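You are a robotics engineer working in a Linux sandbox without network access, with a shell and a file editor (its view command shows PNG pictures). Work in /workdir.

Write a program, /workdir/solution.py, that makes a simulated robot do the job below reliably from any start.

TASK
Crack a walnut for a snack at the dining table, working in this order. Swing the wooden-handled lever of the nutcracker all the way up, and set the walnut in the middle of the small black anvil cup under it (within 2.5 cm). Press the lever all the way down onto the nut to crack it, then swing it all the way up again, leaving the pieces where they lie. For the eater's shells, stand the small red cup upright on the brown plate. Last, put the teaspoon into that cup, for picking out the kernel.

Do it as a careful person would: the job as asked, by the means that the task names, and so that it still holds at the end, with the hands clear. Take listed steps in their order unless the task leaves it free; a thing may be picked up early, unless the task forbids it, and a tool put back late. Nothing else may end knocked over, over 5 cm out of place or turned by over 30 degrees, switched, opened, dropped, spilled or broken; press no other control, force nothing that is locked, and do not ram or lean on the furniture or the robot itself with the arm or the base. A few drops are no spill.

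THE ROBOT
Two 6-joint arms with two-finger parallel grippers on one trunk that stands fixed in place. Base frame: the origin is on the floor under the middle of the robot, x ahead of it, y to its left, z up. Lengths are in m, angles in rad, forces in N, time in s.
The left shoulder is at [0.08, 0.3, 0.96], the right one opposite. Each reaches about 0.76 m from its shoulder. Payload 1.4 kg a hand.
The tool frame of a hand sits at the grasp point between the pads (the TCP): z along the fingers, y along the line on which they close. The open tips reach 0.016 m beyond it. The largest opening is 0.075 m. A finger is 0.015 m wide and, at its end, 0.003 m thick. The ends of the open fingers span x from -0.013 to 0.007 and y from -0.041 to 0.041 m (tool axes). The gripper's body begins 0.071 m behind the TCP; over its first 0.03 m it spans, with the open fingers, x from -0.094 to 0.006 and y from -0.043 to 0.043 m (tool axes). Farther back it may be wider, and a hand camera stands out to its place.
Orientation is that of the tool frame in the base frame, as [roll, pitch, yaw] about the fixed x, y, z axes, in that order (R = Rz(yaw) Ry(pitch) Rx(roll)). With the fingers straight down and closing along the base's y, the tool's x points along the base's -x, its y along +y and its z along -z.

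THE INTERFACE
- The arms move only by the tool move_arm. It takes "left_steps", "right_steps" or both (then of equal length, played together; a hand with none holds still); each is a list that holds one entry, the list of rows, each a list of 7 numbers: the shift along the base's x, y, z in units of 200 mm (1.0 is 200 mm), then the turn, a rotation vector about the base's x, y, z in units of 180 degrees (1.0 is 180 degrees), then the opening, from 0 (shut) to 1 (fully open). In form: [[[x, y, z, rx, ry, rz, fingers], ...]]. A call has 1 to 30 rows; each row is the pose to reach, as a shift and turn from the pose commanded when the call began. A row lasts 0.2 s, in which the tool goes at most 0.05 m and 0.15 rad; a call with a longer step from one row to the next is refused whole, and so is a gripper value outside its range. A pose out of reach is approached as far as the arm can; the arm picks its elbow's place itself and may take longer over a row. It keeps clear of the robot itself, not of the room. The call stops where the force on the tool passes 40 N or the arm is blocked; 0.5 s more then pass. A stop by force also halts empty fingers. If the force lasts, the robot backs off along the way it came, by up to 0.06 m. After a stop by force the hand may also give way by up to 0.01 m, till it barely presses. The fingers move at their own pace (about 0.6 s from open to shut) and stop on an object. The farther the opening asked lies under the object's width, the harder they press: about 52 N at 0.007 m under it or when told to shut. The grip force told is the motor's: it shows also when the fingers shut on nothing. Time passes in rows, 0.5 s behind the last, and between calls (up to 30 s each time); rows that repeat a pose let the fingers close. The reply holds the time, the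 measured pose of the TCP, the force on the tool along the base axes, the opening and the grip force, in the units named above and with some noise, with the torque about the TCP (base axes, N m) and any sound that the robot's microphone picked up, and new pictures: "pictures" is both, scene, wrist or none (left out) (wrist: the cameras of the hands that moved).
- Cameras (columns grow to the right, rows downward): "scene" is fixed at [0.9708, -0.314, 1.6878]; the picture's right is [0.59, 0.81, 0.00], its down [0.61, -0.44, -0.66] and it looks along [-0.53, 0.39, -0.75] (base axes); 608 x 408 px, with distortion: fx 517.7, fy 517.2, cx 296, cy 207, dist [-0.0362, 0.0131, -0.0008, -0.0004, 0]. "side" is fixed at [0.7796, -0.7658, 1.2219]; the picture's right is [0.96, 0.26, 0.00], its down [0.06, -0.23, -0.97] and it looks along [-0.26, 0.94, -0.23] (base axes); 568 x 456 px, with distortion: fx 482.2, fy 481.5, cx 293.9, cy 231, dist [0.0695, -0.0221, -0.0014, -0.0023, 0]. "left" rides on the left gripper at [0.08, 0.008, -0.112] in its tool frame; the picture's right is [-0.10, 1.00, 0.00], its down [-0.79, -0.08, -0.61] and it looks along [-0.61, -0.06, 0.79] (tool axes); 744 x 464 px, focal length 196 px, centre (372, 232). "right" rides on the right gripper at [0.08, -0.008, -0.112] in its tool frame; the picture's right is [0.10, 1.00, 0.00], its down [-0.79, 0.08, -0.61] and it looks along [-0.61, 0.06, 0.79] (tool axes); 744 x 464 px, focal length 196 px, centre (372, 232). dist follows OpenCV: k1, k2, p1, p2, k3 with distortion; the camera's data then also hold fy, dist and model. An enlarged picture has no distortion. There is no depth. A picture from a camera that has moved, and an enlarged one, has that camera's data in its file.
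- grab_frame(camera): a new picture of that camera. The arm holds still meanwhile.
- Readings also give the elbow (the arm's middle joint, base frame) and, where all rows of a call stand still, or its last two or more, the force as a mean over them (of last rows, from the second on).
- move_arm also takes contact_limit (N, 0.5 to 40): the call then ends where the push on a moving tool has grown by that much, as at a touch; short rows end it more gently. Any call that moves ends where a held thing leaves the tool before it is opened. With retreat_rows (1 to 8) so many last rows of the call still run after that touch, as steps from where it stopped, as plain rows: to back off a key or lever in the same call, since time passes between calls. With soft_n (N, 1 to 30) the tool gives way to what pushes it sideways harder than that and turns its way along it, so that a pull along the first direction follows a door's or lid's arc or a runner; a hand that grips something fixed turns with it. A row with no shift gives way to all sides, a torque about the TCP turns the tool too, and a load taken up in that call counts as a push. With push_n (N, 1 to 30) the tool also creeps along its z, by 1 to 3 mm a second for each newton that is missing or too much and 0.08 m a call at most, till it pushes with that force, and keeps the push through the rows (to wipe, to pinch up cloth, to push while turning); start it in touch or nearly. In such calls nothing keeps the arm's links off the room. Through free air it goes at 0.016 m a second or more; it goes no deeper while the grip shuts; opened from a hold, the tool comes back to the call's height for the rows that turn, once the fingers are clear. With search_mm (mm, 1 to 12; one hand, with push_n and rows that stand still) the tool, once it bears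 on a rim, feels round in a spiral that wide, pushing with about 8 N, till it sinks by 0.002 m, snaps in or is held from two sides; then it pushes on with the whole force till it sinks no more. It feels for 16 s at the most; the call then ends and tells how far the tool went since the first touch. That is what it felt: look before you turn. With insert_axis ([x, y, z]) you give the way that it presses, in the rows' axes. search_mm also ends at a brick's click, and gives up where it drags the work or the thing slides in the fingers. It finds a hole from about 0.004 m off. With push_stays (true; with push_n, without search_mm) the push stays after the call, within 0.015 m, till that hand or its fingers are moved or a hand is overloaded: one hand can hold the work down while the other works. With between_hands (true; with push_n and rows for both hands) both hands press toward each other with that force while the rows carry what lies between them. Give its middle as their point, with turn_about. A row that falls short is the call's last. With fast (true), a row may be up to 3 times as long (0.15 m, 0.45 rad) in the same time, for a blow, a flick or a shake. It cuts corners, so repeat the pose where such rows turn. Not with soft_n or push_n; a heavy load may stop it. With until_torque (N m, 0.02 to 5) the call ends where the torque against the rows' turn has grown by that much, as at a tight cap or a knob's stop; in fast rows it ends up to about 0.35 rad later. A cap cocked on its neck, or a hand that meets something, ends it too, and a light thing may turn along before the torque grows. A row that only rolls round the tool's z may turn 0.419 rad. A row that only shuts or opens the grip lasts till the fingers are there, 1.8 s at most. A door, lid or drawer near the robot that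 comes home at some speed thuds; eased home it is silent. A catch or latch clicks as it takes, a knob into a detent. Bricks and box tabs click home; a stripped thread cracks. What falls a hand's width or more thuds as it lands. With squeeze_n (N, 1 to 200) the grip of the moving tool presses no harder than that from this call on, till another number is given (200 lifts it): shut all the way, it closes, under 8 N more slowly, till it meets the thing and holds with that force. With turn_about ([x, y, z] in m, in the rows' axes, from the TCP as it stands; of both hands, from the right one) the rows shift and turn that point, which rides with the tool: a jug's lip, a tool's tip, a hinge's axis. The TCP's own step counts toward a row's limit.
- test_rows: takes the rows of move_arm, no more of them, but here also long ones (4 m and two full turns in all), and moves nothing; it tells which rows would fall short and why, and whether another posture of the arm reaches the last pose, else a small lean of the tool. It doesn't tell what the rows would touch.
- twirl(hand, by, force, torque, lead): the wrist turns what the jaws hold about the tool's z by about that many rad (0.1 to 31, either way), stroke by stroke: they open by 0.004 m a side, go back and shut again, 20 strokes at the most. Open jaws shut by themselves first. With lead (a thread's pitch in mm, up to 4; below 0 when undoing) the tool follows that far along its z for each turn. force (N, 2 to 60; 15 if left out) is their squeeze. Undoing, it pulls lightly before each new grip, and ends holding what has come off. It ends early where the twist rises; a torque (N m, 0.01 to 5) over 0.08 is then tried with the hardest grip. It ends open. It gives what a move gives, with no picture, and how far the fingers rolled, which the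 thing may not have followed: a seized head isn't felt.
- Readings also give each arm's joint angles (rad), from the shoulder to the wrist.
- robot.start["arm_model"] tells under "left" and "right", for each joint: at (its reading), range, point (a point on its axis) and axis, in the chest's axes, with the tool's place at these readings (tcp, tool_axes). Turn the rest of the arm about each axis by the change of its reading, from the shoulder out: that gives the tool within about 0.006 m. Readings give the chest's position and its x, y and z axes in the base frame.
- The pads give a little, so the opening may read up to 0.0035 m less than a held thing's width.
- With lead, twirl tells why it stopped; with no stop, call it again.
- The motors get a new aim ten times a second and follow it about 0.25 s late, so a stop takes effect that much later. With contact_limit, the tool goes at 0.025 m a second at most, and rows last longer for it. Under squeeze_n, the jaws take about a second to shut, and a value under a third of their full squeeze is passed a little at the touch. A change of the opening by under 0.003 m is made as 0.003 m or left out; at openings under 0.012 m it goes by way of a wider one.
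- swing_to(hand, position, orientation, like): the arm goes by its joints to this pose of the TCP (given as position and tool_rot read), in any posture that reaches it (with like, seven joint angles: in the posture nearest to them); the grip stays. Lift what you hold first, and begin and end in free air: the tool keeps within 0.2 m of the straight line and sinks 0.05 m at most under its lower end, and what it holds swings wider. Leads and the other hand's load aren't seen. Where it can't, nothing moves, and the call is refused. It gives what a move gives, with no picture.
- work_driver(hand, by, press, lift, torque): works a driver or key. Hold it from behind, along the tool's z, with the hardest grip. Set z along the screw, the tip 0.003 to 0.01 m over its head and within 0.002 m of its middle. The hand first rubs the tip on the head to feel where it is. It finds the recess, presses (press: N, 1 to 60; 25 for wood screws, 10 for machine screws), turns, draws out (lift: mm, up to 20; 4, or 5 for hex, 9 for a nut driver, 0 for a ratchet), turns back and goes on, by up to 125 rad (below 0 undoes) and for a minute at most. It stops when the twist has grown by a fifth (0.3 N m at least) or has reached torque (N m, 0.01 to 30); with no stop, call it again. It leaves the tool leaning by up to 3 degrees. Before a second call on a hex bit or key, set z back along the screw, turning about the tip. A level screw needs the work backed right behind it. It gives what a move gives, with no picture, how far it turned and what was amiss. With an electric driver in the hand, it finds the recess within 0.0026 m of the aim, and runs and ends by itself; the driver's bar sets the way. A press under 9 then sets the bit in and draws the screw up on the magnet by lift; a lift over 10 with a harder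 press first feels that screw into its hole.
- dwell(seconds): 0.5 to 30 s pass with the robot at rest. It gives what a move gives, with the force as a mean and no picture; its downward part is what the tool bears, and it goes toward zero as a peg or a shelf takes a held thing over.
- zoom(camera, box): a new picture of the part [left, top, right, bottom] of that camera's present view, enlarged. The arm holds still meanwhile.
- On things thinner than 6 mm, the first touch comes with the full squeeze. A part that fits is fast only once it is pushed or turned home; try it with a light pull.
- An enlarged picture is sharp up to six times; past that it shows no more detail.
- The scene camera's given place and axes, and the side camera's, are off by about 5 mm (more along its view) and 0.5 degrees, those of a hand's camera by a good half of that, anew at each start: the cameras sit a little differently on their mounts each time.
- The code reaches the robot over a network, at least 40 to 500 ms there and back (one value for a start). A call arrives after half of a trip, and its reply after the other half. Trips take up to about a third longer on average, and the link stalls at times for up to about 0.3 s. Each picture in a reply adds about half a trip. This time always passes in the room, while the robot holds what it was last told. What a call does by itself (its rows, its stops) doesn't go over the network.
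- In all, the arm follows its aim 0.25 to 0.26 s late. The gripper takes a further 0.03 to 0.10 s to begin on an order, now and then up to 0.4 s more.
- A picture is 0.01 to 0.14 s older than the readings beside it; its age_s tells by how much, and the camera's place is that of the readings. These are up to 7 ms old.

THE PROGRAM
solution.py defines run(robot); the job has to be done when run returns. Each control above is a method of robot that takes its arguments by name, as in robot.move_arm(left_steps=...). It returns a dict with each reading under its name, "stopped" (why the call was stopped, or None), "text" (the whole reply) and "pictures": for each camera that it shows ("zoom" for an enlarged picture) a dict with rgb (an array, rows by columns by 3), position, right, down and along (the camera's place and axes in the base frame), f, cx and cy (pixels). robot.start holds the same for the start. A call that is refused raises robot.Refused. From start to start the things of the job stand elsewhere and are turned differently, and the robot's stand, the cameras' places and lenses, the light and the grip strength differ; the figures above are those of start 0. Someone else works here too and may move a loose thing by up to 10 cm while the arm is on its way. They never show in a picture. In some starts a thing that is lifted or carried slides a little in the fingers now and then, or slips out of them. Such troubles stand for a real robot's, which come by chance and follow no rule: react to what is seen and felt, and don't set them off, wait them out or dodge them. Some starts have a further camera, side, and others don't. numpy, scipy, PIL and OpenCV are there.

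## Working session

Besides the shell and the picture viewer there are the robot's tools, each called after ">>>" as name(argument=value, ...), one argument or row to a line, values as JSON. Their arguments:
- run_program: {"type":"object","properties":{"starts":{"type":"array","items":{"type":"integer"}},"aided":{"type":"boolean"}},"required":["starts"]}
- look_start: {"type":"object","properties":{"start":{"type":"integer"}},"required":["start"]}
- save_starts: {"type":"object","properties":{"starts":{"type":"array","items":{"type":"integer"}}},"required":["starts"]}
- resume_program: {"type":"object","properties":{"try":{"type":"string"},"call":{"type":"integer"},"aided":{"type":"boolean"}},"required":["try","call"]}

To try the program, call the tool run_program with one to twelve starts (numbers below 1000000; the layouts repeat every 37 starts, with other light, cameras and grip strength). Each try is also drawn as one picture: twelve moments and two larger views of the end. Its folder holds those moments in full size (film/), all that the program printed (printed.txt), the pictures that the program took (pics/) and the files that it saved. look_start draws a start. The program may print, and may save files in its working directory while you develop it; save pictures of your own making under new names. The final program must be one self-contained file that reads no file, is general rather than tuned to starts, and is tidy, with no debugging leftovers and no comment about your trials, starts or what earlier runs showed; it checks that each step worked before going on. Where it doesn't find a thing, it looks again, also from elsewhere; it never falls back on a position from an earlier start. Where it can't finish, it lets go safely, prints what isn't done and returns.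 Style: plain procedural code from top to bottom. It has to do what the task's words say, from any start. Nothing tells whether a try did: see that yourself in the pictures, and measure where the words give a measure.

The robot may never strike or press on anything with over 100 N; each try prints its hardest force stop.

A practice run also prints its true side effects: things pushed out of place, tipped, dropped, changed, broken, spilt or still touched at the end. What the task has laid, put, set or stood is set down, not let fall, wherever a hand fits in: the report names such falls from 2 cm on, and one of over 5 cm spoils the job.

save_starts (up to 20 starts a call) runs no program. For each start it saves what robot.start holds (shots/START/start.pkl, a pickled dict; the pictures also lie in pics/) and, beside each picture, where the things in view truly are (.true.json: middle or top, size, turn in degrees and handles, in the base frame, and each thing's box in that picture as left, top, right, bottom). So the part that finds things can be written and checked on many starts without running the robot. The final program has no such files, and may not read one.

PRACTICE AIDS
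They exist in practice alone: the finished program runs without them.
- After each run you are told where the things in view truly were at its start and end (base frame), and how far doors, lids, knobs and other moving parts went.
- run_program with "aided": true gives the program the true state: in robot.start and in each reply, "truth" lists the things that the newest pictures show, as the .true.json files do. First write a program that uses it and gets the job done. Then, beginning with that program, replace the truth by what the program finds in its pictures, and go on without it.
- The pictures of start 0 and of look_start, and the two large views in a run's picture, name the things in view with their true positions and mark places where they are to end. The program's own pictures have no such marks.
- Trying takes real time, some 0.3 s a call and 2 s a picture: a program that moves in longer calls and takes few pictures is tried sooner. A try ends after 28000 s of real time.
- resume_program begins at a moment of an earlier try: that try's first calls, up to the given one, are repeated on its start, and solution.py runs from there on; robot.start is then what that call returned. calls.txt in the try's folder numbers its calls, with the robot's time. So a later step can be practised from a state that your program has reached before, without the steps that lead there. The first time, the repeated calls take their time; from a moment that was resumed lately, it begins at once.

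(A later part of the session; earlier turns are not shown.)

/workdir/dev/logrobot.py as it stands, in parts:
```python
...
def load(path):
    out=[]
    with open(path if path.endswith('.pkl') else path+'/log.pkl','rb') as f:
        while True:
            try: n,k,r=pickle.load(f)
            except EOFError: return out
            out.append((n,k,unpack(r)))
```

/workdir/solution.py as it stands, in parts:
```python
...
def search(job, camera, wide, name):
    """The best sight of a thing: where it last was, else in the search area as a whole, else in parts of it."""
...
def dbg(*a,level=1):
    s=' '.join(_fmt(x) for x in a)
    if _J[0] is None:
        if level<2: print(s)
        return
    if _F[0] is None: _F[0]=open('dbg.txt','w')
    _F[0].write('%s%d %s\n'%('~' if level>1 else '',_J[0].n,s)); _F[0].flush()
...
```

>>> run_program(
  starts=[123,125,127,130,148,150,152,154,155,157,159,161],
  aided=true,
)

```text
start 123: the program ran to its end; ended at 413 s after 220 calls; force stops 1, the hardest at 43 N; side effects: none; picture: runs/034_start123/film.png
truly, at the start (base frame, m): nutcracker lever middle [0.6, -0.14, 0.803], turned to 10.0 degrees (shut -75.0, open 10.0); walnut middle [0.488, -0.112, 0.775], turned 39.0 degrees; nutcracker anvil top [0.6, -0.018, 0.79], turned 90.0 degrees; custard cup middle [0.473, 0.238, 0.783], turned -167.0 degrees; nut dish middle [0.681, 0.202, 0.772], turned 13.0 degrees; teaspoon middle [0.466, 0.052, 0.762], turned 136.0 degrees; beeswax candle middle [0.7, 0.37, 0.797], turned 90.0 degrees; lever nutcracker middle [0.6, -0.065, 0.799], turned 0.0 degrees; beeswax candle middle [0.77, 0.43, 0.797], turned 90.0 degrees
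truly, at the end (base frame, m): nutcracker lever middle [0.608, -0.019, 1.001], turned to -75.0 degrees (shut -75.0, open 10.0); walnut middle [-20.248, 42.146, -99.985], turned 85.0 degrees; nutcracker anvil top [0.608, -0.022, 0.79], turned 96.0 degrees; custard cup middle [0.682, 0.201, 0.788], turned -156.0 degrees; nut dish middle [0.681, 0.202, 0.772], turned 13.0 degrees; teaspoon middle [0.71, 0.206, 0.805], turned -180.0 degrees
truly, parts that move: nutcracker lever turns from -75 (shut) to 10 (open) degrees: 10 at the start, -75 to 10 on the way, -75 at the end
Setback: stopped in row 11 (right hand): the held thing left the tool; the commanded pose is now the measured one
Setback: the spoon is not where it was seen before
The job is done.

start 125: the program ran to its end; ended at 421 s after 210 calls; force stops 1, the hardest at 94 N; side effects: none; picture: runs/034_start125/film.png
truly, at the start (base frame, m): nutcracker lever middle [0.55, -0.09, 0.803], turned to 10.0 degrees (shut -75.0, open 10.0); walnut middle [0.391, -0.131, 0.775], turned 85.0 degrees; nutcracker anvil top [0.55, 0.032, 0.79], turned 90.0 degrees; custard cup middle [0.402, 0.237, 0.783], turned -170.0 degrees; nut dish middle [0.649, 0.276, 0.772], turned -91.0 degrees; teaspoon middle [0.406, 0.038, 0.762], turned 82.0 degrees; beeswax candle middle [0.65, 0.42, 0.797], turned 90.0 degrees; lever nutcracker middle [0.55, -0.015, 0.799], turned 0.0 degrees; beeswax candle middle [0.72, 0.48, 0.797], turned 90.0 degrees
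truly, at the end (base frame, m): nutcracker lever middle [0.551, 0.031, 1.001], turned to -75.0 degrees (shut -75.0, open 10.0); walnut middle [-20.298, 42.196, -99.985], turned 81.0 degrees; nutcracker anvil top [0.551, 0.028, 0.79], turned 90.0 degrees; custard cup middle [0.643, 0.275, 0.788], turned 159.0 degrees; nut dish middle [0.649, 0.276, 0.772], turned -91.0 degrees; teaspoon middle [0.675, 0.276, 0.806], turned -180.0 degrees
truly, parts that move: nutcracker lever turns from -75 (shut) to 10 (open) degrees: 10 at the start, -75 to 10 on the way, -75 at the end
The job is done.

start 127: the program ran to its end; ended at 397 s after 223 calls; force stops 1, the hardest at 41 N; side effects: none; picture: runs/034_start127/film.png
truly, at the start (base frame, m): nutcracker lever middle [0.6, -0.14, 0.803], turned to 10.0 degrees (shut -75.0, open 10.0); walnut middle [0.446, -0.093, 0.775], turned -92.0 degrees; nutcracker anvil top [0.6, -0.018, 0.79], turned 90.0 degrees; custard cup middle [0.478, 0.297, 0.783], turned -178.0 degrees; nut dish middle [0.679, 0.208, 0.772], turned -102.0 degrees; teaspoon middle [0.443, 0.029, 0.762], turned 57.0 degrees; beeswax candle middle [0.7, 0.37, 0.797], turned 90.0 degrees; lever nutcracker middle [0.6, -0.065, 0.799], turned 0.0 degrees; beeswax candle middle [0.77, 0.43, 0.797], turned 90.0 degrees
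truly, at the end (base frame, m): nutcracker lever middle [0.607, -0.018, 1.001], turned to -75.0 degrees (shut -75.0, open 10.0); walnut middle [-20.253, 42.152, -99.985], turned -89.0 degrees; nutcracker anvil top [0.608, -0.021, 0.79], turned 95.0 degrees; custard cup middle [0.683, 0.207, 0.788], turned -172.0 degrees; nut dish middle [0.679, 0.208, 0.772], turned -102.0 degrees; teaspoon middle [0.713, 0.212, 0.804], turned -178.0 degrees; wooden spoon middle [-0.135, 0.7, 0.918], turned 90.0 degrees
truly, parts that move: nutcracker lever turns from -75 (shut) to 10 (open) degrees: 10 at the start, -75 to 10 on the way, -75 at the end
The job is done.

start 130: the program ran to its end; ended at 461 s after 205 calls; force stops 1, the hardest at 46 N; side effects: none; picture: runs/034_start130/film.png
truly, at the start (base frame, m): nutcracker lever middle [0.6, -0.14, 0.803], turned to 10.0 degrees (shut -75.0, open 10.0); walnut middle [0.485, -0.032, 0.775], turned -88.0 degrees; nutcracker anvil top [0.6, -0.018, 0.79], turned 90.0 degrees; custard cup middle [0.475, 0.228, 0.783], turned -159.0 degrees; nut dish middle [0.65, 0.19, 0.772], turned 90.0 degrees; teaspoon middle [0.452, 0.071, 0.762], turned 87.0 degrees; beeswax candle middle [0.7, 0.37, 0.797], turned 90.0 degrees; lever nutcracker middle [0.6, -0.065, 0.799], turned 0.0 degrees; beeswax candle middle [0.77, 0.43, 0.797], turned 90.0 degrees
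truly, at the end (base frame, m): nutcracker lever middle [0.614, -0.022, 1.001], turned to -75.0 degrees (shut -75.0, open 10.0); walnut middle [-20.251, 42.145, -99.985], turned -78.0 degrees; nutcracker anvil top [0.614, -0.025, 0.79], turned 100.0 degrees; custard cup middle [0.649, 0.189, 0.788], turned -172.0 degrees; nut dish middle [0.65, 0.19, 0.772], turned 90.0 degrees; teaspoon middle [0.677, 0.185, 0.804], turned 166.0 degrees
truly, parts that move: nutcracker lever turns from -75 (shut) to 10 (open) degrees: 10 at the start, -75 to 10 on the way, -75 at the end
The job is done.

start 148: the program ran to its end; ended at 430 s after 199 calls; force stops 1, the hardest at 45 N; side effects: none; picture: runs/034_start148/film.png
truly, at the start (base frame, m): nutcracker lever middle [0.6, -0.09, 0.803], turned to 10.0 degrees (shut -75.0, open 10.0); walnut middle [0.464, -0.155, 0.775], turned 51.0 degrees; nutcracker anvil top [0.6, 0.032, 0.79], turned 90.0 degrees; custard cup middle [0.47, 0.329, 0.783], turned 138.0 degrees; nut dish middle [0.686, 0.263, 0.772], turned -2.0 degrees; teaspoon middle [0.486, 0.122, 0.762], turned -100.0 degrees; beeswax candle middle [0.7, 0.42, 0.797], turned 90.0 degrees; lever nutcracker middle [0.6, -0.015, 0.799], turned 0.0 degrees; beeswax candle middle [0.77, 0.48, 0.797], turned 90.0 degrees
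truly, at the end (base frame, m): nutcracker lever middle [0.609, 0.031, 1.001], turned to -75.0 degrees (shut -75.0, open 10.0); walnut middle [-20.251, 42.196, -99.985], turned 58.0 degrees; nutcracker anvil top [0.609, 0.028, 0.79], turned 97.0 degrees; custard cup middle [0.685, 0.264, 0.788], turned 127.0 degrees; nut dish middle [0.686, 0.263, 0.772], turned -2.0 degrees; teaspoon middle [0.713, 0.263, 0.803], turned 179.0 degrees
truly, parts that move: nutcracker lever turns from -75 (shut) to 10 (open) degrees: 10 at the start, -75 to 10 on the way, -75 at the end
The job is done.

start 150: the program ran to its end; ended at 390 s after 203 calls; force stops 1, the hardest at 47 N; side effects: none; picture: runs/034_start150/film.png
truly, at the start (base frame, m): nutcracker lever middle [0.6, -0.14, 0.803], turned to 10.0 degrees (shut -75.0, open 10.0); walnut middle [0.485, -0.032, 0.775], turned -14.0 degrees; nutcracker anvil top [0.6, -0.018, 0.79], turned 90.0 degrees; custard cup middle [0.475, 0.304, 0.783], turned -123.0 degrees; nut dish middle [0.65, 0.19, 0.772], turned 90.0 degrees; teaspoon middle [0.455, 0.111, 0.762], turned 149.0 degrees; beeswax candle middle [0.7, 0.37, 0.797], turned 90.0 degrees; lever nutcracker middle [0.6, -0.065, 0.799], turned 0.0 degrees; beeswax candle middle [0.77, 0.43, 0.797], turned 90.0 degrees
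truly, at the end (base frame, m): nutcracker lever middle [0.602, -0.016, 1.001], turned to -75.0 degrees (shut -75.0, open 10.0); walnut middle [-20.251, 42.146, -99.985], turned 49.0 degrees; nutcracker anvil top [0.602, -0.019, 0.79], turned 92.0 degrees; custard cup middle [0.647, 0.194, 0.788], turned -145.0 degrees; nut dish middle [0.65, 0.19, 0.772], turned 90.0 degrees; teaspoon middle [0.673, 0.187, 0.803], turned 165.0 degrees
truly, parts that move: nutcracker lever turns from -75 (shut) to 10 (open) degrees: 10 at the start, -75 to 10 on the way, -75 at the end
The job is done.

start 152: the program ran to its end; ended at 479 s after 212 calls; force stops 1, the hardest at 44 N; side effects: none; picture: runs/034_start152/film.png
truly, at the start (base frame, m): nutcracker lever middle [0.55, -0.14, 0.803], turned to 10.0 degrees (shut -75.0, open 10.0); walnut middle [0.392, -0.154, 0.775], turned -85.0 degrees; nutcracker anvil top [0.55, -0.018, 0.79], turned 90.0 degrees; custard cup middle [0.42, 0.24, 0.783], turned -108.0 degrees; nut dish middle [0.638, 0.186, 0.772], turned -91.0 degrees; teaspoon middle [0.398, 0.033, 0.762], turned -51.0 degrees; beeswax candle middle [0.65, 0.37, 0.797], turned 90.0 degrees; lever nutcracker middle [0.55, -0.065, 0.799], turned 0.0 degrees; beeswax candle middle [0.72, 0.43, 0.797], turned 90.0 degrees
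truly, at the end (base frame, m): nutcracker lever middle [0.562, -0.022, 1.001], turned to -75.0 degrees (shut -75.0, open 10.0); walnut middle [-20.301, 42.145, -99.985], turned -80.0 degrees; nutcracker anvil top [0.563, -0.025, 0.79], turned 99.0 degrees; custard cup middle [0.633, 0.183, 0.788], turned -103.0 degrees; nut dish middle [0.638, 0.186, 0.772], turned -91.0 degrees; teaspoon middle [0.625, 0.155, 0.804], turned 61.0 degrees
truly, parts that move: nutcracker lever turns from -75 (shut) to 10 (open) degrees: 10 at the start, -75 to 10 on the way, -75 at the end
Setback: the lever is not where it was seen before
The job is done.

start 154: the program ran to its end; ended at 422 s after 235 calls; force stops 1, the hardest at 41 N; side effects: none; picture: runs/034_start154/film.png
truly, at the start (base frame, m): nutcracker lever middle [0.55, 0.01, 0.803], turned to 10.0 degrees (shut -75.0, open 10.0); walnut middle [0.367, 0.212, 0.775], turned -93.0 degrees; nutcracker anvil top [0.55, 0.132, 0.79], turned 90.0 degrees; custard cup middle [0.414, 0.38, 0.783], turned 156.0 degrees; nut dish middle [0.6, 0.34, 0.772], turned 90.0 degrees; teaspoon middle [0.448, 0.212, 0.762], turned -89.0 degrees; lever nutcracker middle [0.55, 0.085, 0.799], turned 0.0 degrees; beeswax candle middle [0.65, 0.52, 0.797], turned 90.0 degrees; beeswax candle middle [0.72, 0.58, 0.797], turned 90.0 degrees
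truly, at the end (base frame, m): nutcracker lever middle [0.549, 0.135, 1.001], turned to -75.0 degrees (shut -75.0, open 10.0); walnut middle [-20.304, 42.297, -99.985], turned -114.0 degrees; nutcracker anvil top [0.549, 0.132, 0.79], turned 90.0 degrees; custard cup middle [0.603, 0.34, 0.788], turned 150.0 degrees; nut dish middle [0.6, 0.34, 0.772], turned 90.0 degrees; teaspoon middle [0.634, 0.341, 0.805], turned -180.0 degrees
truly, parts that move: nutcracker lever turns from -75 (shut) to 10 (open) degrees: 10 at the start, -75 to 10 on the way, -75 at the end
Setback: the spoon slipped out
The job is done.

start 155: the program ran to its end; ended at 400 s after 201 calls; force stops 1, the hardest at 46 N; side effects: none; picture: runs/034_start155/film.png
truly, at the start (base frame, m): nutcracker lever middle [0.5, 0.16, 0.803], turned to 10.0 degrees (shut -75.0, open 10.0); walnut middle [0.322, 0.191, 0.775], turned -19.0 degrees; nutcracker anvil top [0.5, 0.282, 0.79], turned 90.0 degrees; custard cup middle [0.369, 0.49, 0.783], turned 139.0 degrees; nut dish middle [0.604, 0.507, 0.772], turned -93.0 degrees; teaspoon middle [0.358, 0.344, 0.762], turned 52.0 degrees; lever nutcracker middle [0.5, 0.235, 0.799], turned 0.0 degrees; beeswax candle middle [0.6, 0.67, 0.797], turned 90.0 degrees
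truly, at the end (base frame, m): nutcracker lever middle [0.503, 0.284, 1.001], turned to -75.0 degrees (shut -75.0, open 10.0); walnut middle [-20.348, 42.446, -99.985], turned 87.0 degrees; nutcracker anvil top [0.503, 0.282, 0.79], turned 92.0 degrees; custard cup middle [0.604, 0.506, 0.788], turned 143.0 degrees; nut dish middle [0.604, 0.507, 0.772], turned -93.0 degrees; teaspoon middle [0.584, 0.525, 0.803], turned -42.0 degrees; lever nutcracker middle [0.505, 0.235, 0.799], turned 2.0 degrees
truly, parts that move: nutcracker lever turns from -75 (shut) to 10 (open) degrees: 10 at the start, -75 to 10 on the way, -75 at the end
The job is done.

start 157: the program ran to its end; ended at 379 s after 197 calls; force stops 1, the hardest at 42 N; side effects: none; picture: runs/034_start157/film.png
truly, at the start (base frame, m): nutcracker lever middle [0.6, -0.14, 0.803], turned to 10.0 degrees (shut -75.0, open 10.0); walnut middle [0.46, -0.167, 0.775], turned 113.0 degrees; nutcracker anvil top [0.6, -0.018, 0.79], turned 90.0 degrees; custard cup middle [0.446, 0.327, 0.783], turned -134.0 degrees; nut dish middle [0.641, 0.226, 0.772], turned -177.0 degrees; teaspoon middle [0.441, 0.038, 0.762], turned 77.0 degrees; beeswax candle middle [0.7, 0.37, 0.797], turned 90.0 degrees; lever nutcracker middle [0.6, -0.065, 0.799], turned 0.0 degrees; beeswax candle middle [0.77, 0.43, 0.797], turned 90.0 degrees
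truly, at the end (base frame, m): nutcracker lever middle [0.609, -0.019, 1.001], turned to -75.0 degrees (shut -75.0, open 10.0); walnut middle [-20.252, 42.144, -99.986], turned 144.0 degrees; nutcracker anvil top [0.609, -0.022, 0.79], turned 96.0 degrees; custard cup middle [0.646, 0.226, 0.788], turned -139.0 degrees; nut dish middle [0.641, 0.226, 0.772], turned -177.0 degrees; teaspoon middle [0.673, 0.226, 0.803], turned 176.0 degrees; wooden spoon middle [-0.135, 0.7, 0.918], turned 90.0 degrees
truly, parts that move: nutcracker lever turns from -75 (shut) to 10 (open) degrees: 10 at the start, -75 to 10 on the way, -75 at the end
The job is done.

start 159: the program ran to its end; ended at 626 s after 287 calls; force stops 1, the hardest at 41 N; side effects: none; picture: runs/034_start159/film.png
truly, at the start (base frame, m): nutcracker lever middle [0.6, -0.14, 0.803], turned to 10.0 degrees (shut -75.0, open 10.0); walnut middle [0.461, -0.028, 0.775], turned 8.0 degrees; nutcracker anvil top [0.6, -0.018, 0.79], turned 90.0 degrees; custard cup middle [0.462, 0.303, 0.783], turned -149.0 degrees; nut dish middle [0.659, 0.222, 0.772], turned -89.0 degrees; teaspoon middle [0.463, 0.162, 0.762], turned -54.0 degrees; beeswax candle middle [0.7, 0.37, 0.797], turned 90.0 degrees; lever nutcracker middle [0.6, -0.065, 0.799], turned 0.0 degrees; beeswax candle middle [0.77, 0.43, 0.797], turned 90.0 degrees
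truly, at the end (base frame, m): nutcracker lever middle [0.602, -0.016, 1.001], turned to -75.0 degrees (shut -75.0, open 10.0); walnut middle [-20.249, 42.146, -99.985], turned 83.0 degrees; nutcracker anvil top [0.602, -0.019, 0.79], turned 91.0 degrees; custard cup middle [0.649, 0.223, 0.788], turned -179.0 degrees; nut dish middle [0.659, 0.222, 0.772], turned -89.0 degrees; teaspoon middle [0.647, 0.253, 0.804], turned -78.0 degrees
truly, parts that move: nutcracker lever turns from -75 (shut) to 10 (open) degrees: 10 at the start, -75 to 10 on the way, -75 at the end
Setback: the right hand met something on its way
Setback: the right hand met something on its way
Setback: the walnut is not where it was seen before
The job is done.

start 161: the program ran to its end; ended at 388 s after 199 calls; force stops 1, the hardest at 44 N; side effects: none; picture: runs/034_start161/film.png
truly, at the start (base frame, m): nutcracker lever middle [0.55, -0.14, 0.803], turned to 10.0 degrees (shut -75.0, open 10.0); walnut middle [0.441, -0.097, 0.775], turned -90.0 degrees; nutcracker anvil top [0.55, -0.018, 0.79], turned 90.0 degrees; custard cup middle [0.412, 0.327, 0.783], turned 103.0 degrees; nut dish middle [0.653, 0.192, 0.772], turned -80.0 degrees; teaspoon middle [0.419, 0.106, 0.762], turned 68.0 degrees; beeswax candle middle [0.65, 0.37, 0.797], turned 90.0 degrees; lever nutcracker middle [0.55, -0.065, 0.799], turned 0.0 degrees; beeswax candle middle [0.72, 0.43, 0.797], turned 90.0 degrees
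truly, at the end (base frame, m): nutcracker lever middle [0.557, -0.018, 1.001], turned to -75.0 degrees (shut -75.0, open 10.0); walnut middle [-20.302, 42.145, -99.985], turned -86.0 degrees; nutcracker anvil top [0.558, -0.021, 0.79], turned 95.0 degrees; custard cup middle [0.645, 0.192, 0.788], turned 57.0 degrees; nut dish middle [0.653, 0.192, 0.772], turned -80.0 degrees; teaspoon middle [0.675, 0.185, 0.805], turned 166.0 degrees
truly, parts that move: nutcracker lever turns from -75 (shut) to 10 (open) degrees: 10 at the start, -75 to 10 on the way, -75 at the end
The job is done.
```

```bash
cd /workdir && grep -B9 -A12 " press 8 " runs/034_start125/dbg.txt | cut -c1-260; echo; grep -h " press 28\|STOP.*force" runs/034_*/dbg.txt | cut -c1-150; sed -n '/^def press_lever/,/^def open_steps/p' dev/p5.py | grep '#D'
```

```text
89 travel right [198.7 -399.4 968.7] way ([543.4 -175.5 880.5]) 21.8
91 look right [2.3 1.6 -1.1] [-0.5 0.9 -1.9] nut:(0.963,283) lev:(0.888,176)
91 travel right [540.9 -183.4 890.0] way ([549.3 -171.7 851.4]) 0
93 look right [3.0 1.2 -1.6] [-0.4 1.1 -1.8] nut:(0.967,282) lev:(0.88,167)
93    EST lever 4.96
93    TRUE lever 5
~94   settle [-1.3 0.7 -7.3] [-0.3 0.7 0.1] (0.5,-0.2,3.1)
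~95   settle [-0.6 0.4 -0.9] [-0.3 0.3 0.0] (0.1,-0.8,1.1)
95   settled [-0.6 0.4 -0.9] (0.1,-0.8,1.1)
97 press 8 [-1.0 -1.8 -7.3] (0.27,0.22,6.72) 16.4 6.1
98 press 16 [-2.6 -2.5 -12.0] (-1.39,-0.15,13.6) 17.2 6.5
99 press 28 [-6.1 -3.8 -20.0] (1.12,-0.13,25.1) 17.6 6.8
100 STOP stopped in row 6 (right hand): the force on the tool passed its limit at 94 N (the readings are from after the stop); the commanded pose is now the measured one
103 fingers 0.044 44.4 0
106 look right [10.7 5.5 -1.9] [-0.7 1.3 0.3] nut:(0.962,280) lev:(0.902,182)
106 cracked True 9.88
106    TRUE lever 10
106 travel right [551.3 -173.2 857.9] way ([200.0 -400.0 970.0]) 12.2
108 sight scene (nutcracker,0.772,902,942,36.4,50.8,15.6) [551.6 -16.5 760.0] -1.43 
109 sight scene (lever,0.866,239,346,29.3,-47.5,2.28) [554.4 78.5 834.0] 11.4 
110 sight scene (plate,0.994,314,314,45.1,35.3,13.9) [655.0 277.1 760.0] 1.67e-11 
110 gauge 0.0259

99 press 28 [-7.0 -3.0 -21.9] (3.02,0.28,25.4) 16.7 6.9
100 STOP stopped in row 5 (right hand): the force on the tool passed its limit at 43 N (the readings are from after the stop); the commanded pose is n
99 press 28 [-6.1 -3.8 -20.0] (1.12,-0.13,25.1) 17.6 6.8
100 STOP stopped in row 6 (right hand): the force on the tool passed its limit at 94 N (the readings are from after the stop); the commanded pose is n
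106 press 28 [-6.8 -0.7 -24.8] (1.76,0.02,25) 16.5 6.9
107 STOP stopped in row 5 (right hand): the force on the tool passed its limit at 41 N (the readings are from after the stop); the commanded pose is n
96 press 28 [-2.9 -2.6 -22.8] (1.6,0.87,25.4) 16.4 7
97 STOP stopped in row 6 (right hand): the force on the tool passed its limit at 46 N (the readings are from after the stop); the commanded pose is no
100 press 28 [-7.0 -1.4 -23.4] (0.26,-0.25,24.2) 16.2 6.7
101 STOP stopped in row 5 (right hand): the force on the tool passed its limit at 45 N (the readings are from after the stop); the commanded pose is n
95 press 28 [-14.2 -2.3 -18.7] (-3.36,-0.43,26.2) 16.4 6.8
96 STOP stopped in row 5 (right hand): the force on the tool passed its limit at 47 N (the readings are from after the stop); the commanded pose is no
103 press 28 [-5.9 -4.1 -21.8] (-0.66,0.19,24.3) 16.1 6.8
104 STOP stopped in row 5 (right hand): the force on the tool passed its limit at 44 N (the readings are from after the stop); the commanded pose is n
101 press 28 [-6.0 2.7 -20.9] (1.32,1.7,24.3) 17 7.2
102 STOP stopped in row 6 (right hand): the force on the tool passed its limit at 41 N (the readings are from after the stop); the commanded pose is n
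98 press 28 [-4.8 0.0 -27.4] (-0.01,0.25,25) 16.9 6.9
99 STOP stopped in row 5 (left hand): the force on the tool passed its limit at 46 N (the readings are from after the stop); the commanded pose is now
98 press 28 [-6.0 -3.9 -25.8] (-2.25,-0.32,23.8) 16.8 6.1
99 STOP stopped in row 5 (right hand): the force on the tool passed its limit at 42 N (the readings are from after the stop); the commanded pose is no
184 press 28 [-8.1 -3.5 -22.0] (0.06,0.1,24.7) 16.5 6.8
185 STOP stopped in row 4 (right hand): the force on the tool passed its limit at 41 N (the readings are from after the stop); the commanded pose is n
96 press 28 [-6.0 -4.0 -18.4] (0.24,0.42,25) 17.2 7.2
97 STOP stopped in row 5 (right hand): the force on the tool passed its limit at 44 N (the readings are from after the stop); the commanded pose is no
            dbg('press', force, difference(astride, true_pose(job, hand))[:3] * 1e3, job.reading.get(hand.name + '_mean force'), width(job, hand) * 1e3, _J[0] and _J[0].truth.get('nutcracker lever', {}).get('now'))  #D
    dbg('cracked', job.cracked, lever_angle(job.things) / DEG); dbg_truth('lever')  #D
```

```bash
cd /workdir && grep -B16 -A1 "SETBACK the right hand met" runs/034_start159/dbg.txt | cut -c1-170; echo; grep -B8 -A6 "SETBACK the walnut" runs/034_start159/dbg.txt | cut -c1-170;  echo; grep -B7 -A4 "SETBACK" runs/034_start152/dbg.txt | cut -c1-170
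```

```text
52 look right [-10.2 0.7 3.2] [-0.9 -3.4 1.2] nut:(0.681,775) lev:(0.695,112) pla:(0.146,128) cup:(0.883,68) spo:(0.569,49) wal:(0.531,51)
52 grip walnut right 1.42 [15.4 37.5 -15.1 -18.8]
52 travel right [648.1 -185.0 853.2] way ([631.1 -173.8 819.2]) -3.47e-15
54 look right [-10.7 2.9 1.7] [-0.4 -3.2 1.7] nut:(0.751,460) pla:(0.55,80) wal:(0.469,35)
~55   settle [1.5 2.1 9.2] [0.1 -1.3 -0.4] (8.8,1.5,-1.7)
~56   settle [0.6 0.7 -0.0] [0.1 0.1 0.1] (6.2,1.1,-1.6)
56   settled [0.6 0.7 -0.0] (6.2,1.1,-1.6)
56    TRUE walnut [461.0 -28.0 775.0] 8 14
56    EST walnut [629.6 -169.7 774.5] -68.6
~57   settle [-4.6 -0.4 -14.8] [-0.3 1.4 0.1] (-3.6,-1.4,3.6)
~58   settle [-6.9 -1.0 -14.0] [-0.5 1.8 0.0] (-5.5,-1.3,4.8)
~59   settle [-9.8 -2.3 -13.2] [-0.5 2.2 0.0] (-7.1,-2.5,6.4)
~60   settle [-10.7 -2.4 -12.5] [-0.7 2.4 -0.0] (-10.8,-2.7,11.2)
60   TOUCH [-10.7 -2.4 -12.5] (-10.8,-2.7,11.2)
61   settled [-13.5 -2.0 -13.9] (-5.9,-1.6,0)
62 fingers 0.056 55.9 0.1
63 SETBACK the right hand met something on its way
63 travel right [620.2 -171.1 824.9] way ([200.0 -400.0 970.0]) -1.77
--
70 travel right [201.9 -401.4 969.0] way ([639.5 -169.4 852.2]) 20.9
72 look right [-12.1 3.2 2.0] [-0.5 -3.0 1.6] nut:(0.861,396) pla:(0.627,55) wal:(0.455,33)
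72 grip walnut right 1.16 [16.1 36.8 -17.0 -21.3]
72 travel right [636.8 -170.3 856.5] way ([629.1 -169.9 819.2]) -3.47e-15
74 look right [-11.0 2.8 1.5] [-0.3 -3.1 1.9] nut:(0.78,462) pla:(0.595,54) wal:(0.501,32)
~75   settle [2.5 1.7 9.5] [0.5 -1.2 -0.2] (9.7,2,-2.3)
~76   settle [0.0 0.6 0.9] [-0.1 0.1 0.0] (1.1,-0.4,-0.2)
76   settled [0.0 0.6 0.9] (1.1,-0.4,-0.2)
76    TRUE walnut [461.0 -28.0 775.0] 8 14
76    EST walnut [628.5 -169.7 774.5] -25.9
~77   settle [-5.0 -0.9 -14.4] [-0.5 1.4 -0.0] (-4.8,-1,3.5)
~78   settle [-6.2 -1.8 -14.2] [-0.4 1.8 -0.0] (-3.5,-2,5)
~79   settle [-7.7 -1.9 -13.6] [-0.5 2.0 -0.0] (-5.7,-1.6,7.6)
79   TOUCH [-7.7 -1.9 -13.6] (-5.7,-1.6,7.6)
80   settled [-8.7 -1.8 -14.9] (2.8,0.7,1)
81 fingers 0.056 55.9 0
82 SETBACK the right hand met something on its way
82 travel right [620.5 -170.2 825.2] way ([200.0 -400.0 970.0]) -2.7

89    TRUE plate [659.0 222.0 772.0] -89 0
89    TRUE cup [462.0 303.0 783.0] -149 0
89    TRUE walnut [461.0 -28.0 775.0] 8 14
89    TRUE spoon [463.0 162.0 762.0] -54 2
89 ===== place the walnut
89 grip walnut right 1.15 [13.9 39.4 -7.4 -8.9]
89 travel right [202.8 -402.1 970.0] way ([640.5 -171.9 852.2]) 21.2
91 look right [-9.0 2.3 1.6] [-0.3 -2.6 1.9] nut:(0.745,457) lev:(0.883,58) pla:(0.63,121) wal:(0.393,39)
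91 SETBACK the walnut is not where it was seen before
91 travel right [638.7 -174.5 857.2] way ([200.0 -400.0 970.0]) 26
93 sight scene (nutcracker,0.826,891,945,34.4,50.1,22.1) [595.4 -62.1 760.0] 0.172 
94 sight scene (lever,0.854,303,383,40.9,29.5,5) [595.0 32.9 834.0] -75 
95 sight scene (plate,0.993,314,314,31.2,47.4,21.5) [657.7 226.6 759.8] -3.74e-11 
95 gauge 0.164
96 sight scene (cup,0.878,178,178,40.8,40,61.1) [460.2 309.3 760.0] 5.18e-11 

83    TRUE cup [420.0 240.0 783.0] -108 0
83    TRUE walnut [556.0 -24.0 804.0] -79 18
83    TRUE spoon [398.0 33.0 762.0] -51 2
83 ===== crack the walnut
83 lever hold right ((0,0,0,0),0.341,0.0158)
83 travel right [197.6 -400.5 966.8] way ([535.2 -227.4 885.3]) 21.2
85 look right [-20.4 6.2 -27.8] [-1.5 -0.3 3.1] nut:(0.757,320) lev:(0.388,191)
85 SETBACK the lever is not where it was seen before
85 travel right [535.1 -229.3 887.3] way ([200.0 -400.0 970.0]) 23.4
87 sight scene (nutcracker,0.67,891,945,31.1,45.7,6.61) [539.4 -66.6 760.0] 3.07 
88 sight scene (lever,0.895,263,348,25.5,-51.9,3.51) [536.2 28.4 834.0] 4.87 
89 sight scene (plate,0.982,314,314,31.5,45.2,17.6) [624.1 186.1 760.1] 6.67e-12 
```

```bash
cd /workdir && ls runs | cut -d_ -f1 | uniq -c | tr '\n' ' '; echo; grep -ho "passed its limit at [0-9]* N" runs/*/dbg.txt runs/0[01]*/printed.txt 2>/dev/null | awk '{print $5}' | sort -n | uniq -c | tr '\n' '|'; echo; grep -l -i "crack" runs/0[01]*/printed.txt | head -40 | tr '\n' ' '; ls dev; ls *.md dev/*.md 2>/dev/null
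```

```text
      1 003       4 004       1 005       1 006       2 007       2 008       3 009       1 010       1 011       1 012       3 013      12 014       4 015       1 016       1 017       1 018       1 019       1 020       1 021       1 022       5 023       1 024       1 025       1 026      12 027      12 028      12 029      12 030      12 031      12 032      12 033      12 034 
     48 40|     25 41|     28 42|     15 43|     16 44|      8 45|     10 46|      1 47|      2 48|      4 49|      5 52|      1 53|      2 64|      1 94|
runs/003_start0/printed.txt __pycache__
build.sh
bx.sh
dbg.py
det.py
det_scene0.pkl
det_scene20.pkl
dims.pkl
dims.py
e1.py
e2.py
ed.py
f2.py
fake.py
final_v1.py
fing.py
hy.py
jo.py
ld.py
lib.py
lk.py
lk.sh
lkc.py
logrobot.py
lv.py
lv2.py
lv3.py
m.jpg
m2.jpg
mont.py
o.txt
o1.txt
o2.txt
old
ov.py
p1.py
p1_c.txt
p2.py
p2t.py
p3.py
p4.py
p5.py
plan0.py
plan1.py
pq.py
pr.py
r99.py
sc.py
sim.py
sl.py
st.py
stiff.py
t.py
t2.py
t3.py
tab.py
tr.py
unused.py
v0.py
way.py
wr.pkl
wr.py
x1.py
x2.py
x3.py
x4.py
```

```bash
cd /workdir/dev && cat logrobot.py; python - <<'EOF'
import sys; sys.path.insert(0,'/workdir/dev')
from logrobot import load
for s,n in ((125,100),(123,100)):
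    L=load(f'/workdir/runs/034_start{s}/log.pkl')
    print(L[n][1]); print(L[n][2]['text'][:1200]); print()
EOF
```

```text
import pickle, cv2, numpy as np, copy
def pack(r):
    r=dict(r)
    if r.get('pictures'):
        r['pictures']={k:{**v,'rgb':cv2.imencode('.png',v['rgb'])[1]} for k,v in r['pictures'].items()}
    return r
def unpack(r):
    if isinstance(r,dict) and r.get('pictures'):
        r['pictures']={k:{**v,'rgb':cv2.imdecode(v['rgb'],1)} for k,v in r['pictures'].items()}
    return r
class Logged:
    def __init__(s,robot):
        s.r=robot; s.Refused=robot.Refused; s.start=robot.start; s.f=open('log.pkl','wb'); s.n=0
        s.truth={}; s.note(s.start)
        pickle.dump(('start',{},pack(s.start)),s.f)
    def note(s,r):
        for t in r.get('truth',[]) or []: s.truth[t['name']]=t
    def __getattr__(s,name):
        fn=getattr(s.r,name)
        def call(**kw):
            s.n+=1
            try: r=fn(**kw)
            except s.Refused as e:
                pickle.dump((name,kw,str(e)),s.f); raise
            s.note(r)
            pickle.dump((name,kw,pack(r)),s.f); s.f.flush()
            return r
        return call
def load(path):
    out=[]
    with open(path if path.endswith('.pkl') else path+'/log.pkl','rb') as f:
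        while True:
            try: n,k,r=pickle.load(f)
            except EOFError: return out
            out.append((n,k,unpack(r)))
{'right_steps': [[[-0.12608412573701572, -0.047713543672822795, -0.061586619789251174, -0.01416849995906243, 0.027118544348316332, 0.0039726173249256215, 0.21333333333333335], [-0.25216825147403144, -0.09542708734564559, -0.12317323957850235, -0.027981967066384433, 0.054314019482243, 0.008854902720423889, 0.21333333333333335], [-0.3782523772110469, -0.14314063101846838, -0.18475985936775297, -0.04139727851351126, 0.08157554996699255, 0.014632126434296181, 0.21333333333333335], [-0.5043365029480625, -0.19085417469129132, -0.24634647915700414, -0.05437119699871161, 0.108892065990589, 0.0212896155647169, 0.21333333333333335], [-0.6304206286850783, -0.23856771836411397, -0.3079330989462553, -0.06686020060503807, 0.13625222409406165, 0.028812715144462417, 0.21333333333333335], [-0.6304206286850783, -0.23856771836411397, -0.3079330989462553, -0.06686020060503807, 0.13625222409406165, 0.028812715144462417, 0.21333333333333335], [-0.6304206286850783, -0.23856771836411397, -0.3079330989462553, -0.06686020060503807, 0.13625222409406165, 0.028812715144462417, 0.21333333333333335]]], 'fast': False}
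time_s: 209.2
left_position: [0.2018, 0.4001, 0.9697]
left_tool_rot: [3.136, 0.003, -2.534]
left_wrist_force: [-0.3, -0.8, 0.1]
left_moment: [0.04, -0.02, 0.03]
left_gripper_width: 0.075
left_finger_force: 0.0
left_joint angles: [-0.609, -0.211, 0.0, 2.054, 1.297, 1.576, -0.002]
left_elbow: [0.0309, 0.2801, 1.218]
right_position: [0.5479, -0.1803, 0.7797]
right_tool_rot: [2.981, -0.044, 1.569]
right_wrist_force: [-4.0, 0.3, 5.6]
right_moment: [0.0, -0.1, 0.0]
right_gripper_width: 0.0184
right_finger_force: 14.1
right_joint angles: [0.148, 0.901, 0.0, 1.36, 0.717, 1.552, 1.726]
right_elbow: [0.2839, -0.267, 1.1241]
right joints allow a turn about the tool's z of: [0.175, -3.84]
chest position: [-0.0003, 0.0002, 0.9599]
chest axes: [[1.0, -0.0001, 0.0001], [0.0001, 1.0, 0.0], [-0.0001, 0.0, 1.0]]
stops so far: 1, the hardest at 94 N
stopped in row 6 (right hand): the force on the tool passed its limit at 94 N (the readings are from after the stop); the commanded pose is now the measured one

{'right_steps': [[[-0.1371441141675256, -0.02915719756713092, -0.048042596887529765, -0.00928869059083003, 0.03009481214191218, 0.0040737661347427425, 0.21333333333333335], [-0.2742882283350509, -0.05831439513426184, -0.09608519377506008, -0.0181790247023538, 0.06025121890617287, 0.008927490618867731, 0.21333333333333335], [-0.4114323425025765, -0.08747159270139276, -0.1441277906625904, -0.026633564080542942, 0.0904573620540418, 0.0145441863099613, 0.21333333333333335], [-0.5485764566701018, -0.11662879026852369, -0.19217038755012017, -0.034614846628035746, 0.12070119334142587, 0.020906959346238933, 0.21333333333333335], [-0.6857205708376274, -0.1457859878356546, -0.24021298443764993, -0.04208522940372014, 0.15097039586444033, 0.02799897754320566, 0.21333333333333335], [-0.822864685005153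, -0.17494318540278553, -0.28825558132518025, -0.04900672941073375, 0.1812523010805338, 0.035803431449225, 0.21333333333333335], [-0.822864685005153, -0.17494318540278553, -0.28825558132518025, -0.04900672941073375, 0.1812523010805338, 0.035803431449225, 0.21333333333333335], [-0.822864685005153, -0.17494318540278553, -0.28825558132518025, -0.04900672941073375, 0.1812523010805338, 0.035803431449225, 0.21333333333333335]]], 'fast': False}
time_s: 197.1
left_position: [0.2029, 0.4008, 0.9692]
left_tool_rot: [3.14, 0.003, -2.526]
left_wrist_force: [-0.4, -0.8, -0.4]
left_moment: [0.02, 0.02, -0.01]
left_gripper_width: 0.0749
left_finger_force: 0.0
left_joint angles: [-0.613, -0.206, 0.0, 2.051, 1.293, 1.573, 0.003]
left_elbow: [0.0322, 0.2809, 1.2181]
right_position: [0.604, -0.2251, 0.8273]
right_tool_rot: [2.794, -0.11, 1.588]
right_wrist_force: [-12.8, -1.8, 5.2]
right_moment: [-0.13, -0.02, 0.02]
right_gripper_width: 0.0167
right_finger_force: 3.2
right_joint angles: [0.026, 0.885, 0.0, 1.25, 0.658, 1.47, 1.618]
right_elbow: [0.284, -0.294, 1.127]
right joints allow a turn about the tool's z of: [0.349, -3.84]
chest position: [-0.0004, 0.0, 0.9598]
chest axes: [[1.0, -0.0001, 0.0002], [0.0001, 1.0, 0.0], [-0.0002, 0.0, 1.0]]
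stops so far: 1, the hardest at 43 N
stopped in row 5 (right hand): the force on the tool passed its limit at 43 N (the readings are from after the stop); the commanded pose is now the measured one
```

```bash
cd /workdir/dev && cat > ck.py <<'EOF'
import sys,glob,re,pickle,numpy as np
def raw(path):
    out=[]
    with open(path,'rb') as f:
        while True:
            try: out.append(pickle.load(f))
            except EOFError: return out
rows=[]
for d in sorted(sum([glob.glob(f'/workdir/runs/{r}_*') for r in sys.argv[1:]],[])):
    try: t=open(d+'/dbg.txt').read()
    except OSError: continue
    L=raw(d+'/log.pkl')
    for m in re.finditer(r'^(\d+) press 28 \[([^]]*)\] \(([^)]*)\) (\S+) (\S+)',t,re.M):
        n=int(m[1])+1; k,kw,r=L[n]; h='right' if 'right_steps' in kw else 'left'; p=L[n-1][2]
        s=re.search(r'row (\d+).*at (\d+) N',r['stopped'] or '')
        dz=(np.array(r[h+'_position'])-p[h+'_position'])*1e3
        snd=[l for l in r['text'].split('\n') if re.search('sound|heard|thud|crack|click',l)]
        rows.append((dz[2],'%s %s w28=%s F=%s stop=%s/%d d=%s w=%.1f ff=%.0f %s'%(d[14:],h[0],m[4],m[3],s and s.groups(),len(kw[h+'_steps'][0]),dz.round(),r[h+'_gripper_width']*1e3,r[h+'_finger_force'],snd or '')))
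rows.sort()
print(len(rows),np.percentile([r[0] for r in rows],[0,5,10,25,50,75,100]).round())
for r in rows[:14]+rows[-3:]: print(r[1])
EOF
python ck.py 027 028 029 030 031 033 034; grep -h "ASTRIDE" ../runs/0{0,1,2}*/solution.py | grep "=" | sort | uniq -c; grep -l "at 64 N\|at 5[23] N" ../runs/*/dbg.txt
```

```text
90 [-37.   7.   9.  12.  14.  15.  17.]
034_start125 r w28=17.6 F=1.12,-0.13,25.1 stop=('6', '94')/7 d=[  5.  -5. -37.] w=18.4 ff=14 
030_start81 l w28=16.8 F=-2.22,1.49,25.7 stop=('5', '45')/7 d=[-0.  1. -5.] w=19.7 ff=21 
027_start44 l w28=17.4 F=-0.81,1,20.8 stop=('5', '49')/7 d=[ 9. -2. -4.] w=21.8 ff=28 
031_start87 r w28=17.3 F=1.73,0.59,24.5 stop=('5', '43')/7 d=[ 7.  1. -2.] w=21.7 ff=43 
028_start53 r w28=18 F=2.83,-0.27,24.8 stop=('3', '49')/4 d=[3. 3. 6.] w=16.4 ff=2 
028_start44 l w28=16.3 F=0.36,-0.87,25.6 stop=('5', '44')/7 d=[ 5. -2.  8.] w=16.3 ff=4 
030_start78 r w28=17.5 F=0.01,0.28,24.7 stop=('5', '44')/7 d=[2. 5. 8.] w=15.8 ff=4 
028_start44 l w28=16.6 F=-1.46,1.18,27.1 stop=('2', '52')/3 d=[6. 2. 9.] w=15.5 ff=0 
034_start130 r w28=16.4 F=1.6,0.87,25.4 stop=('6', '46')/8 d=[1. 3. 9.] w=16.6 ff=4 
034_start152 r w28=16.1 F=-0.66,0.19,24.3 stop=('5', '44')/7 d=[3. 4. 9.] w=16.5 ff=5 
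027_start41 r w28=14.8 F=1.11,0.45,25.1 stop=('5', '43')/7 d=[ 4.  3. 10.] w=15.9 ff=1 
027_start49 r w28=17.5 F=1.7,-0.11,25.7 stop=('3', '48')/4 d=[ 5.  3. 11.] w=15.6 ff=1 
028_start42 r w28=16.1 F=-0.13,0.57,25.5 stop=('3', '52')/4 d=[ 8.  5. 11.] w=15.5 ff=0 
034_start155 l w28=16.9 F=-0.01,0.25,25 stop=('5', '46')/7 d=[ 9. -4. 11.] w=15.0 ff=1 
033_start119 r w28=16.4 F=0.64,0.22,24.7 stop=('6', '43')/8 d=[ 6.  4. 17.] w=16.8 ff=5 
028_start55 r w28=16.7 F=0.59,0.39,24.1 stop=('6', '45')/9 d=[ 5.  7. 17.] w=16.5 ff=3 
031_start92 r w28=16.4 F=1.29,0.96,24.4 stop=('6', '41')/8 d=[ 6.  4. 17.] w=16.6 ff=5 
     36     goal = face_handle(job, hand, hold, ASTRIDE_HANDLE)
     36 ROUND_HANDLE, ASTRIDE_HANDLE = 0.044, 0.016  # openings of the fingers
../runs/015_start2/dbg.txt
../runs/023_start35/dbg.txt
../runs/028_start42/dbg.txt
../runs/028_start44/dbg.txt
../runs/028_start60/dbg.txt
```

```bash
cd /workdir/runs && for d in 01[0-9]_* 02[0-6]_*; do if [ -f $d/dbg.txt ] && grep -q " press " $d/dbg.txt; then echo "$d: $(grep -E ' press |STOP.*limit|cracked' $d/dbg.txt | sed -E 's/.*limit at ([0-9]+) N.*/STOP\1/; s/^[0-9]+ press ([0-9.]+) .*,([-0-9.]+)\) .* ([-0-9.A-Za-z]+)$/\1:\2@\3/; s/^[0-9]+ //' | tr '\n' ' ' | cut -c1-230)"; fi; done; grep -c " press 28" 02[789]_*/dbg.txt 03*/dbg.txt | grep -v ":1$" | tr '\n' ' '
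```

```text
013_start1: press 6 [-0.7 -0.8 -5.2] (2.1,-0.3,4.2) 6.1 press 12 [-2.4 -0.8 -11.1] (0.7,-0.8,9.8) 6.9 press 20 [-3.2 -1.5 -16.9] (-1.6,0.2,17.4) 7.5 press 27 [-5.8 -1.6 -26.8] (2,0.6,23.3) 8.8 press 32 [-8.3 -1.0 -33.9] (5.3,0.5,29) 8.8 press
013_start20: press 6 [-1.0 -1.0 -3.9] (-8.6,0.4,3.8) 5.8 press 12 [-2.4 -1.2 -8.6] (1.1,0.5,9.6) 6.4 press 20 [-4.0 -2.2 -14.3] (2.1,0.1,18.1) 6.9 press 27 [-5.7 -2.5 -19.0] (4.2,1.2,24.9) 7.1 press 32 [-7.8 -2.2 -26.2] (4.2,0.9,28.5) 7.3 pres
013_start6: press 6 [-0.2 -1.6 -3.9] (0.3,1.3,3.9) 5.4 press 12 [-2.7 -1.1 -9.9] (-3,0,9.6) 6.2 press 20 [-4.6 -1.7 -15.3] (-0.1,0,17.8) 6.6 press 27 [-7.7 -2.2 -23.8] (1.1,0.1,24.2) 6.9 press 32 [-9.5 -1.8 -28.0] (-1.2,0.8,30.8) 7.1 press 20
015_start0: ===== press the lever press 6 [-0.6 -0.1 -3.5] (1.4,0.6,3.5) 5.4 press 12 [-2.3 -0.8 -8.6] (-3.1,0.1,9.8) 6 press 20 [-3.5 -0.8 -12.9] (-0.6,0.1,17.7) 6.4 press 27 [-6.2 -0.9 -18.6] (2.9,1.5,25.1) 6.6 press 32 [-8.1 -1.8 -25.8] (2
015_start2: STOP52 ===== press the lever press 6 [-1.1 0.2 -4.4] (-1.5,0.1,4) 5.5 press 12 [-3.0 0.0 -9.1] (-0.9,-0.5,10) 6.1 press 20 [-5.1 -0.2 -13.2] (-1,0.1,19.9) 6.6 press 27 [-9.7 -0.2 -21.8] (1.6,0.1,25.4) 6.8 press 32 [-10.5 -1.0 -24.
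015_start20: ===== press the lever press 6 [-0.9 -0.4 -4.4] (0.3,-0.5,3.3) 5.4 press 12 [-2.3 -0.5 -10.8] (4.7,-0.2,9.5) 6.3 press 20 [-3.6 -0.6 -16.1] (-0.6,0.2,17.3) 6.8 press 27 [-5.9 -1.1 -21.3] (3.3,0.5,24.3) 7.1 press 32 [-8.2 -2.2 -28.6
023_start3: press 27.1 [-8.0 -4.5 -25.3] (1.24,0.86,25.4) 7 cracked False 5.39 press 30 [-7.5 -3.8 -25.3] (3.61,0.45,28.1) 7.2 cracked False 5.03 press 33 [-7.5 -4.3 -27.6] (1.83,0.74,30) 7.4 cracked False 5.06 press 36 [-5.5 -6.2 -41.3] (3.8
023_start35: press 27.1 [-6.2 -3.1 -25.3] (2.43,0.74,25.7) 6.8 cracked False 4.78 press 30 [-7.1 -3.8 -28.6] (0.04,0.52,27.3) 6.9 cracked False 4.92 press 33 [-7.6 -4.2 -29.5] (3.21,1.2,29.7) 6.9 cracked False 4.92 press 36 [-7.9 -3.6 -31.6] (
023_start7: press 27.1 [-6.5 1.7 -25.9] (-2.34,2.34,26.1) 6.9 cracked False 4.9 press 30 [-7.5 3.1 -19.4] (-1.03,-0.37,27.7) 7.1 cracked False 5.13 press 33 [-8.6 2.9 -20.3] (-0.79,0.44,30.6) 7.3 cracked False 5.1 press 36 [-9.0 2.5 -21.6] (-
023_start8: press 27.1 [-8.4 -2.6 -24.5] (-3.35,-0.34,25.8) 7.1 cracked False 5.3 press 30 [-7.6 -3.8 -25.1] (-3.08,-0.19,27.5) 7.2 cracked False 5.14 press 33 [-8.4 -5.7 -27.7] (3.9,0.88,31.6) 7.4 cracked False 5.4 STOP40 STOP41 STOP40 STOP4
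027_start47/dbg.txt:2 027_start49/dbg.txt:2 028_start42/dbg.txt:2 028_start44/dbg.txt:2 028_start53/dbg.txt:2 028_start55/dbg.txt:2 028_start60/dbg.txt:2 029_start72/dbg.txt:0 
```

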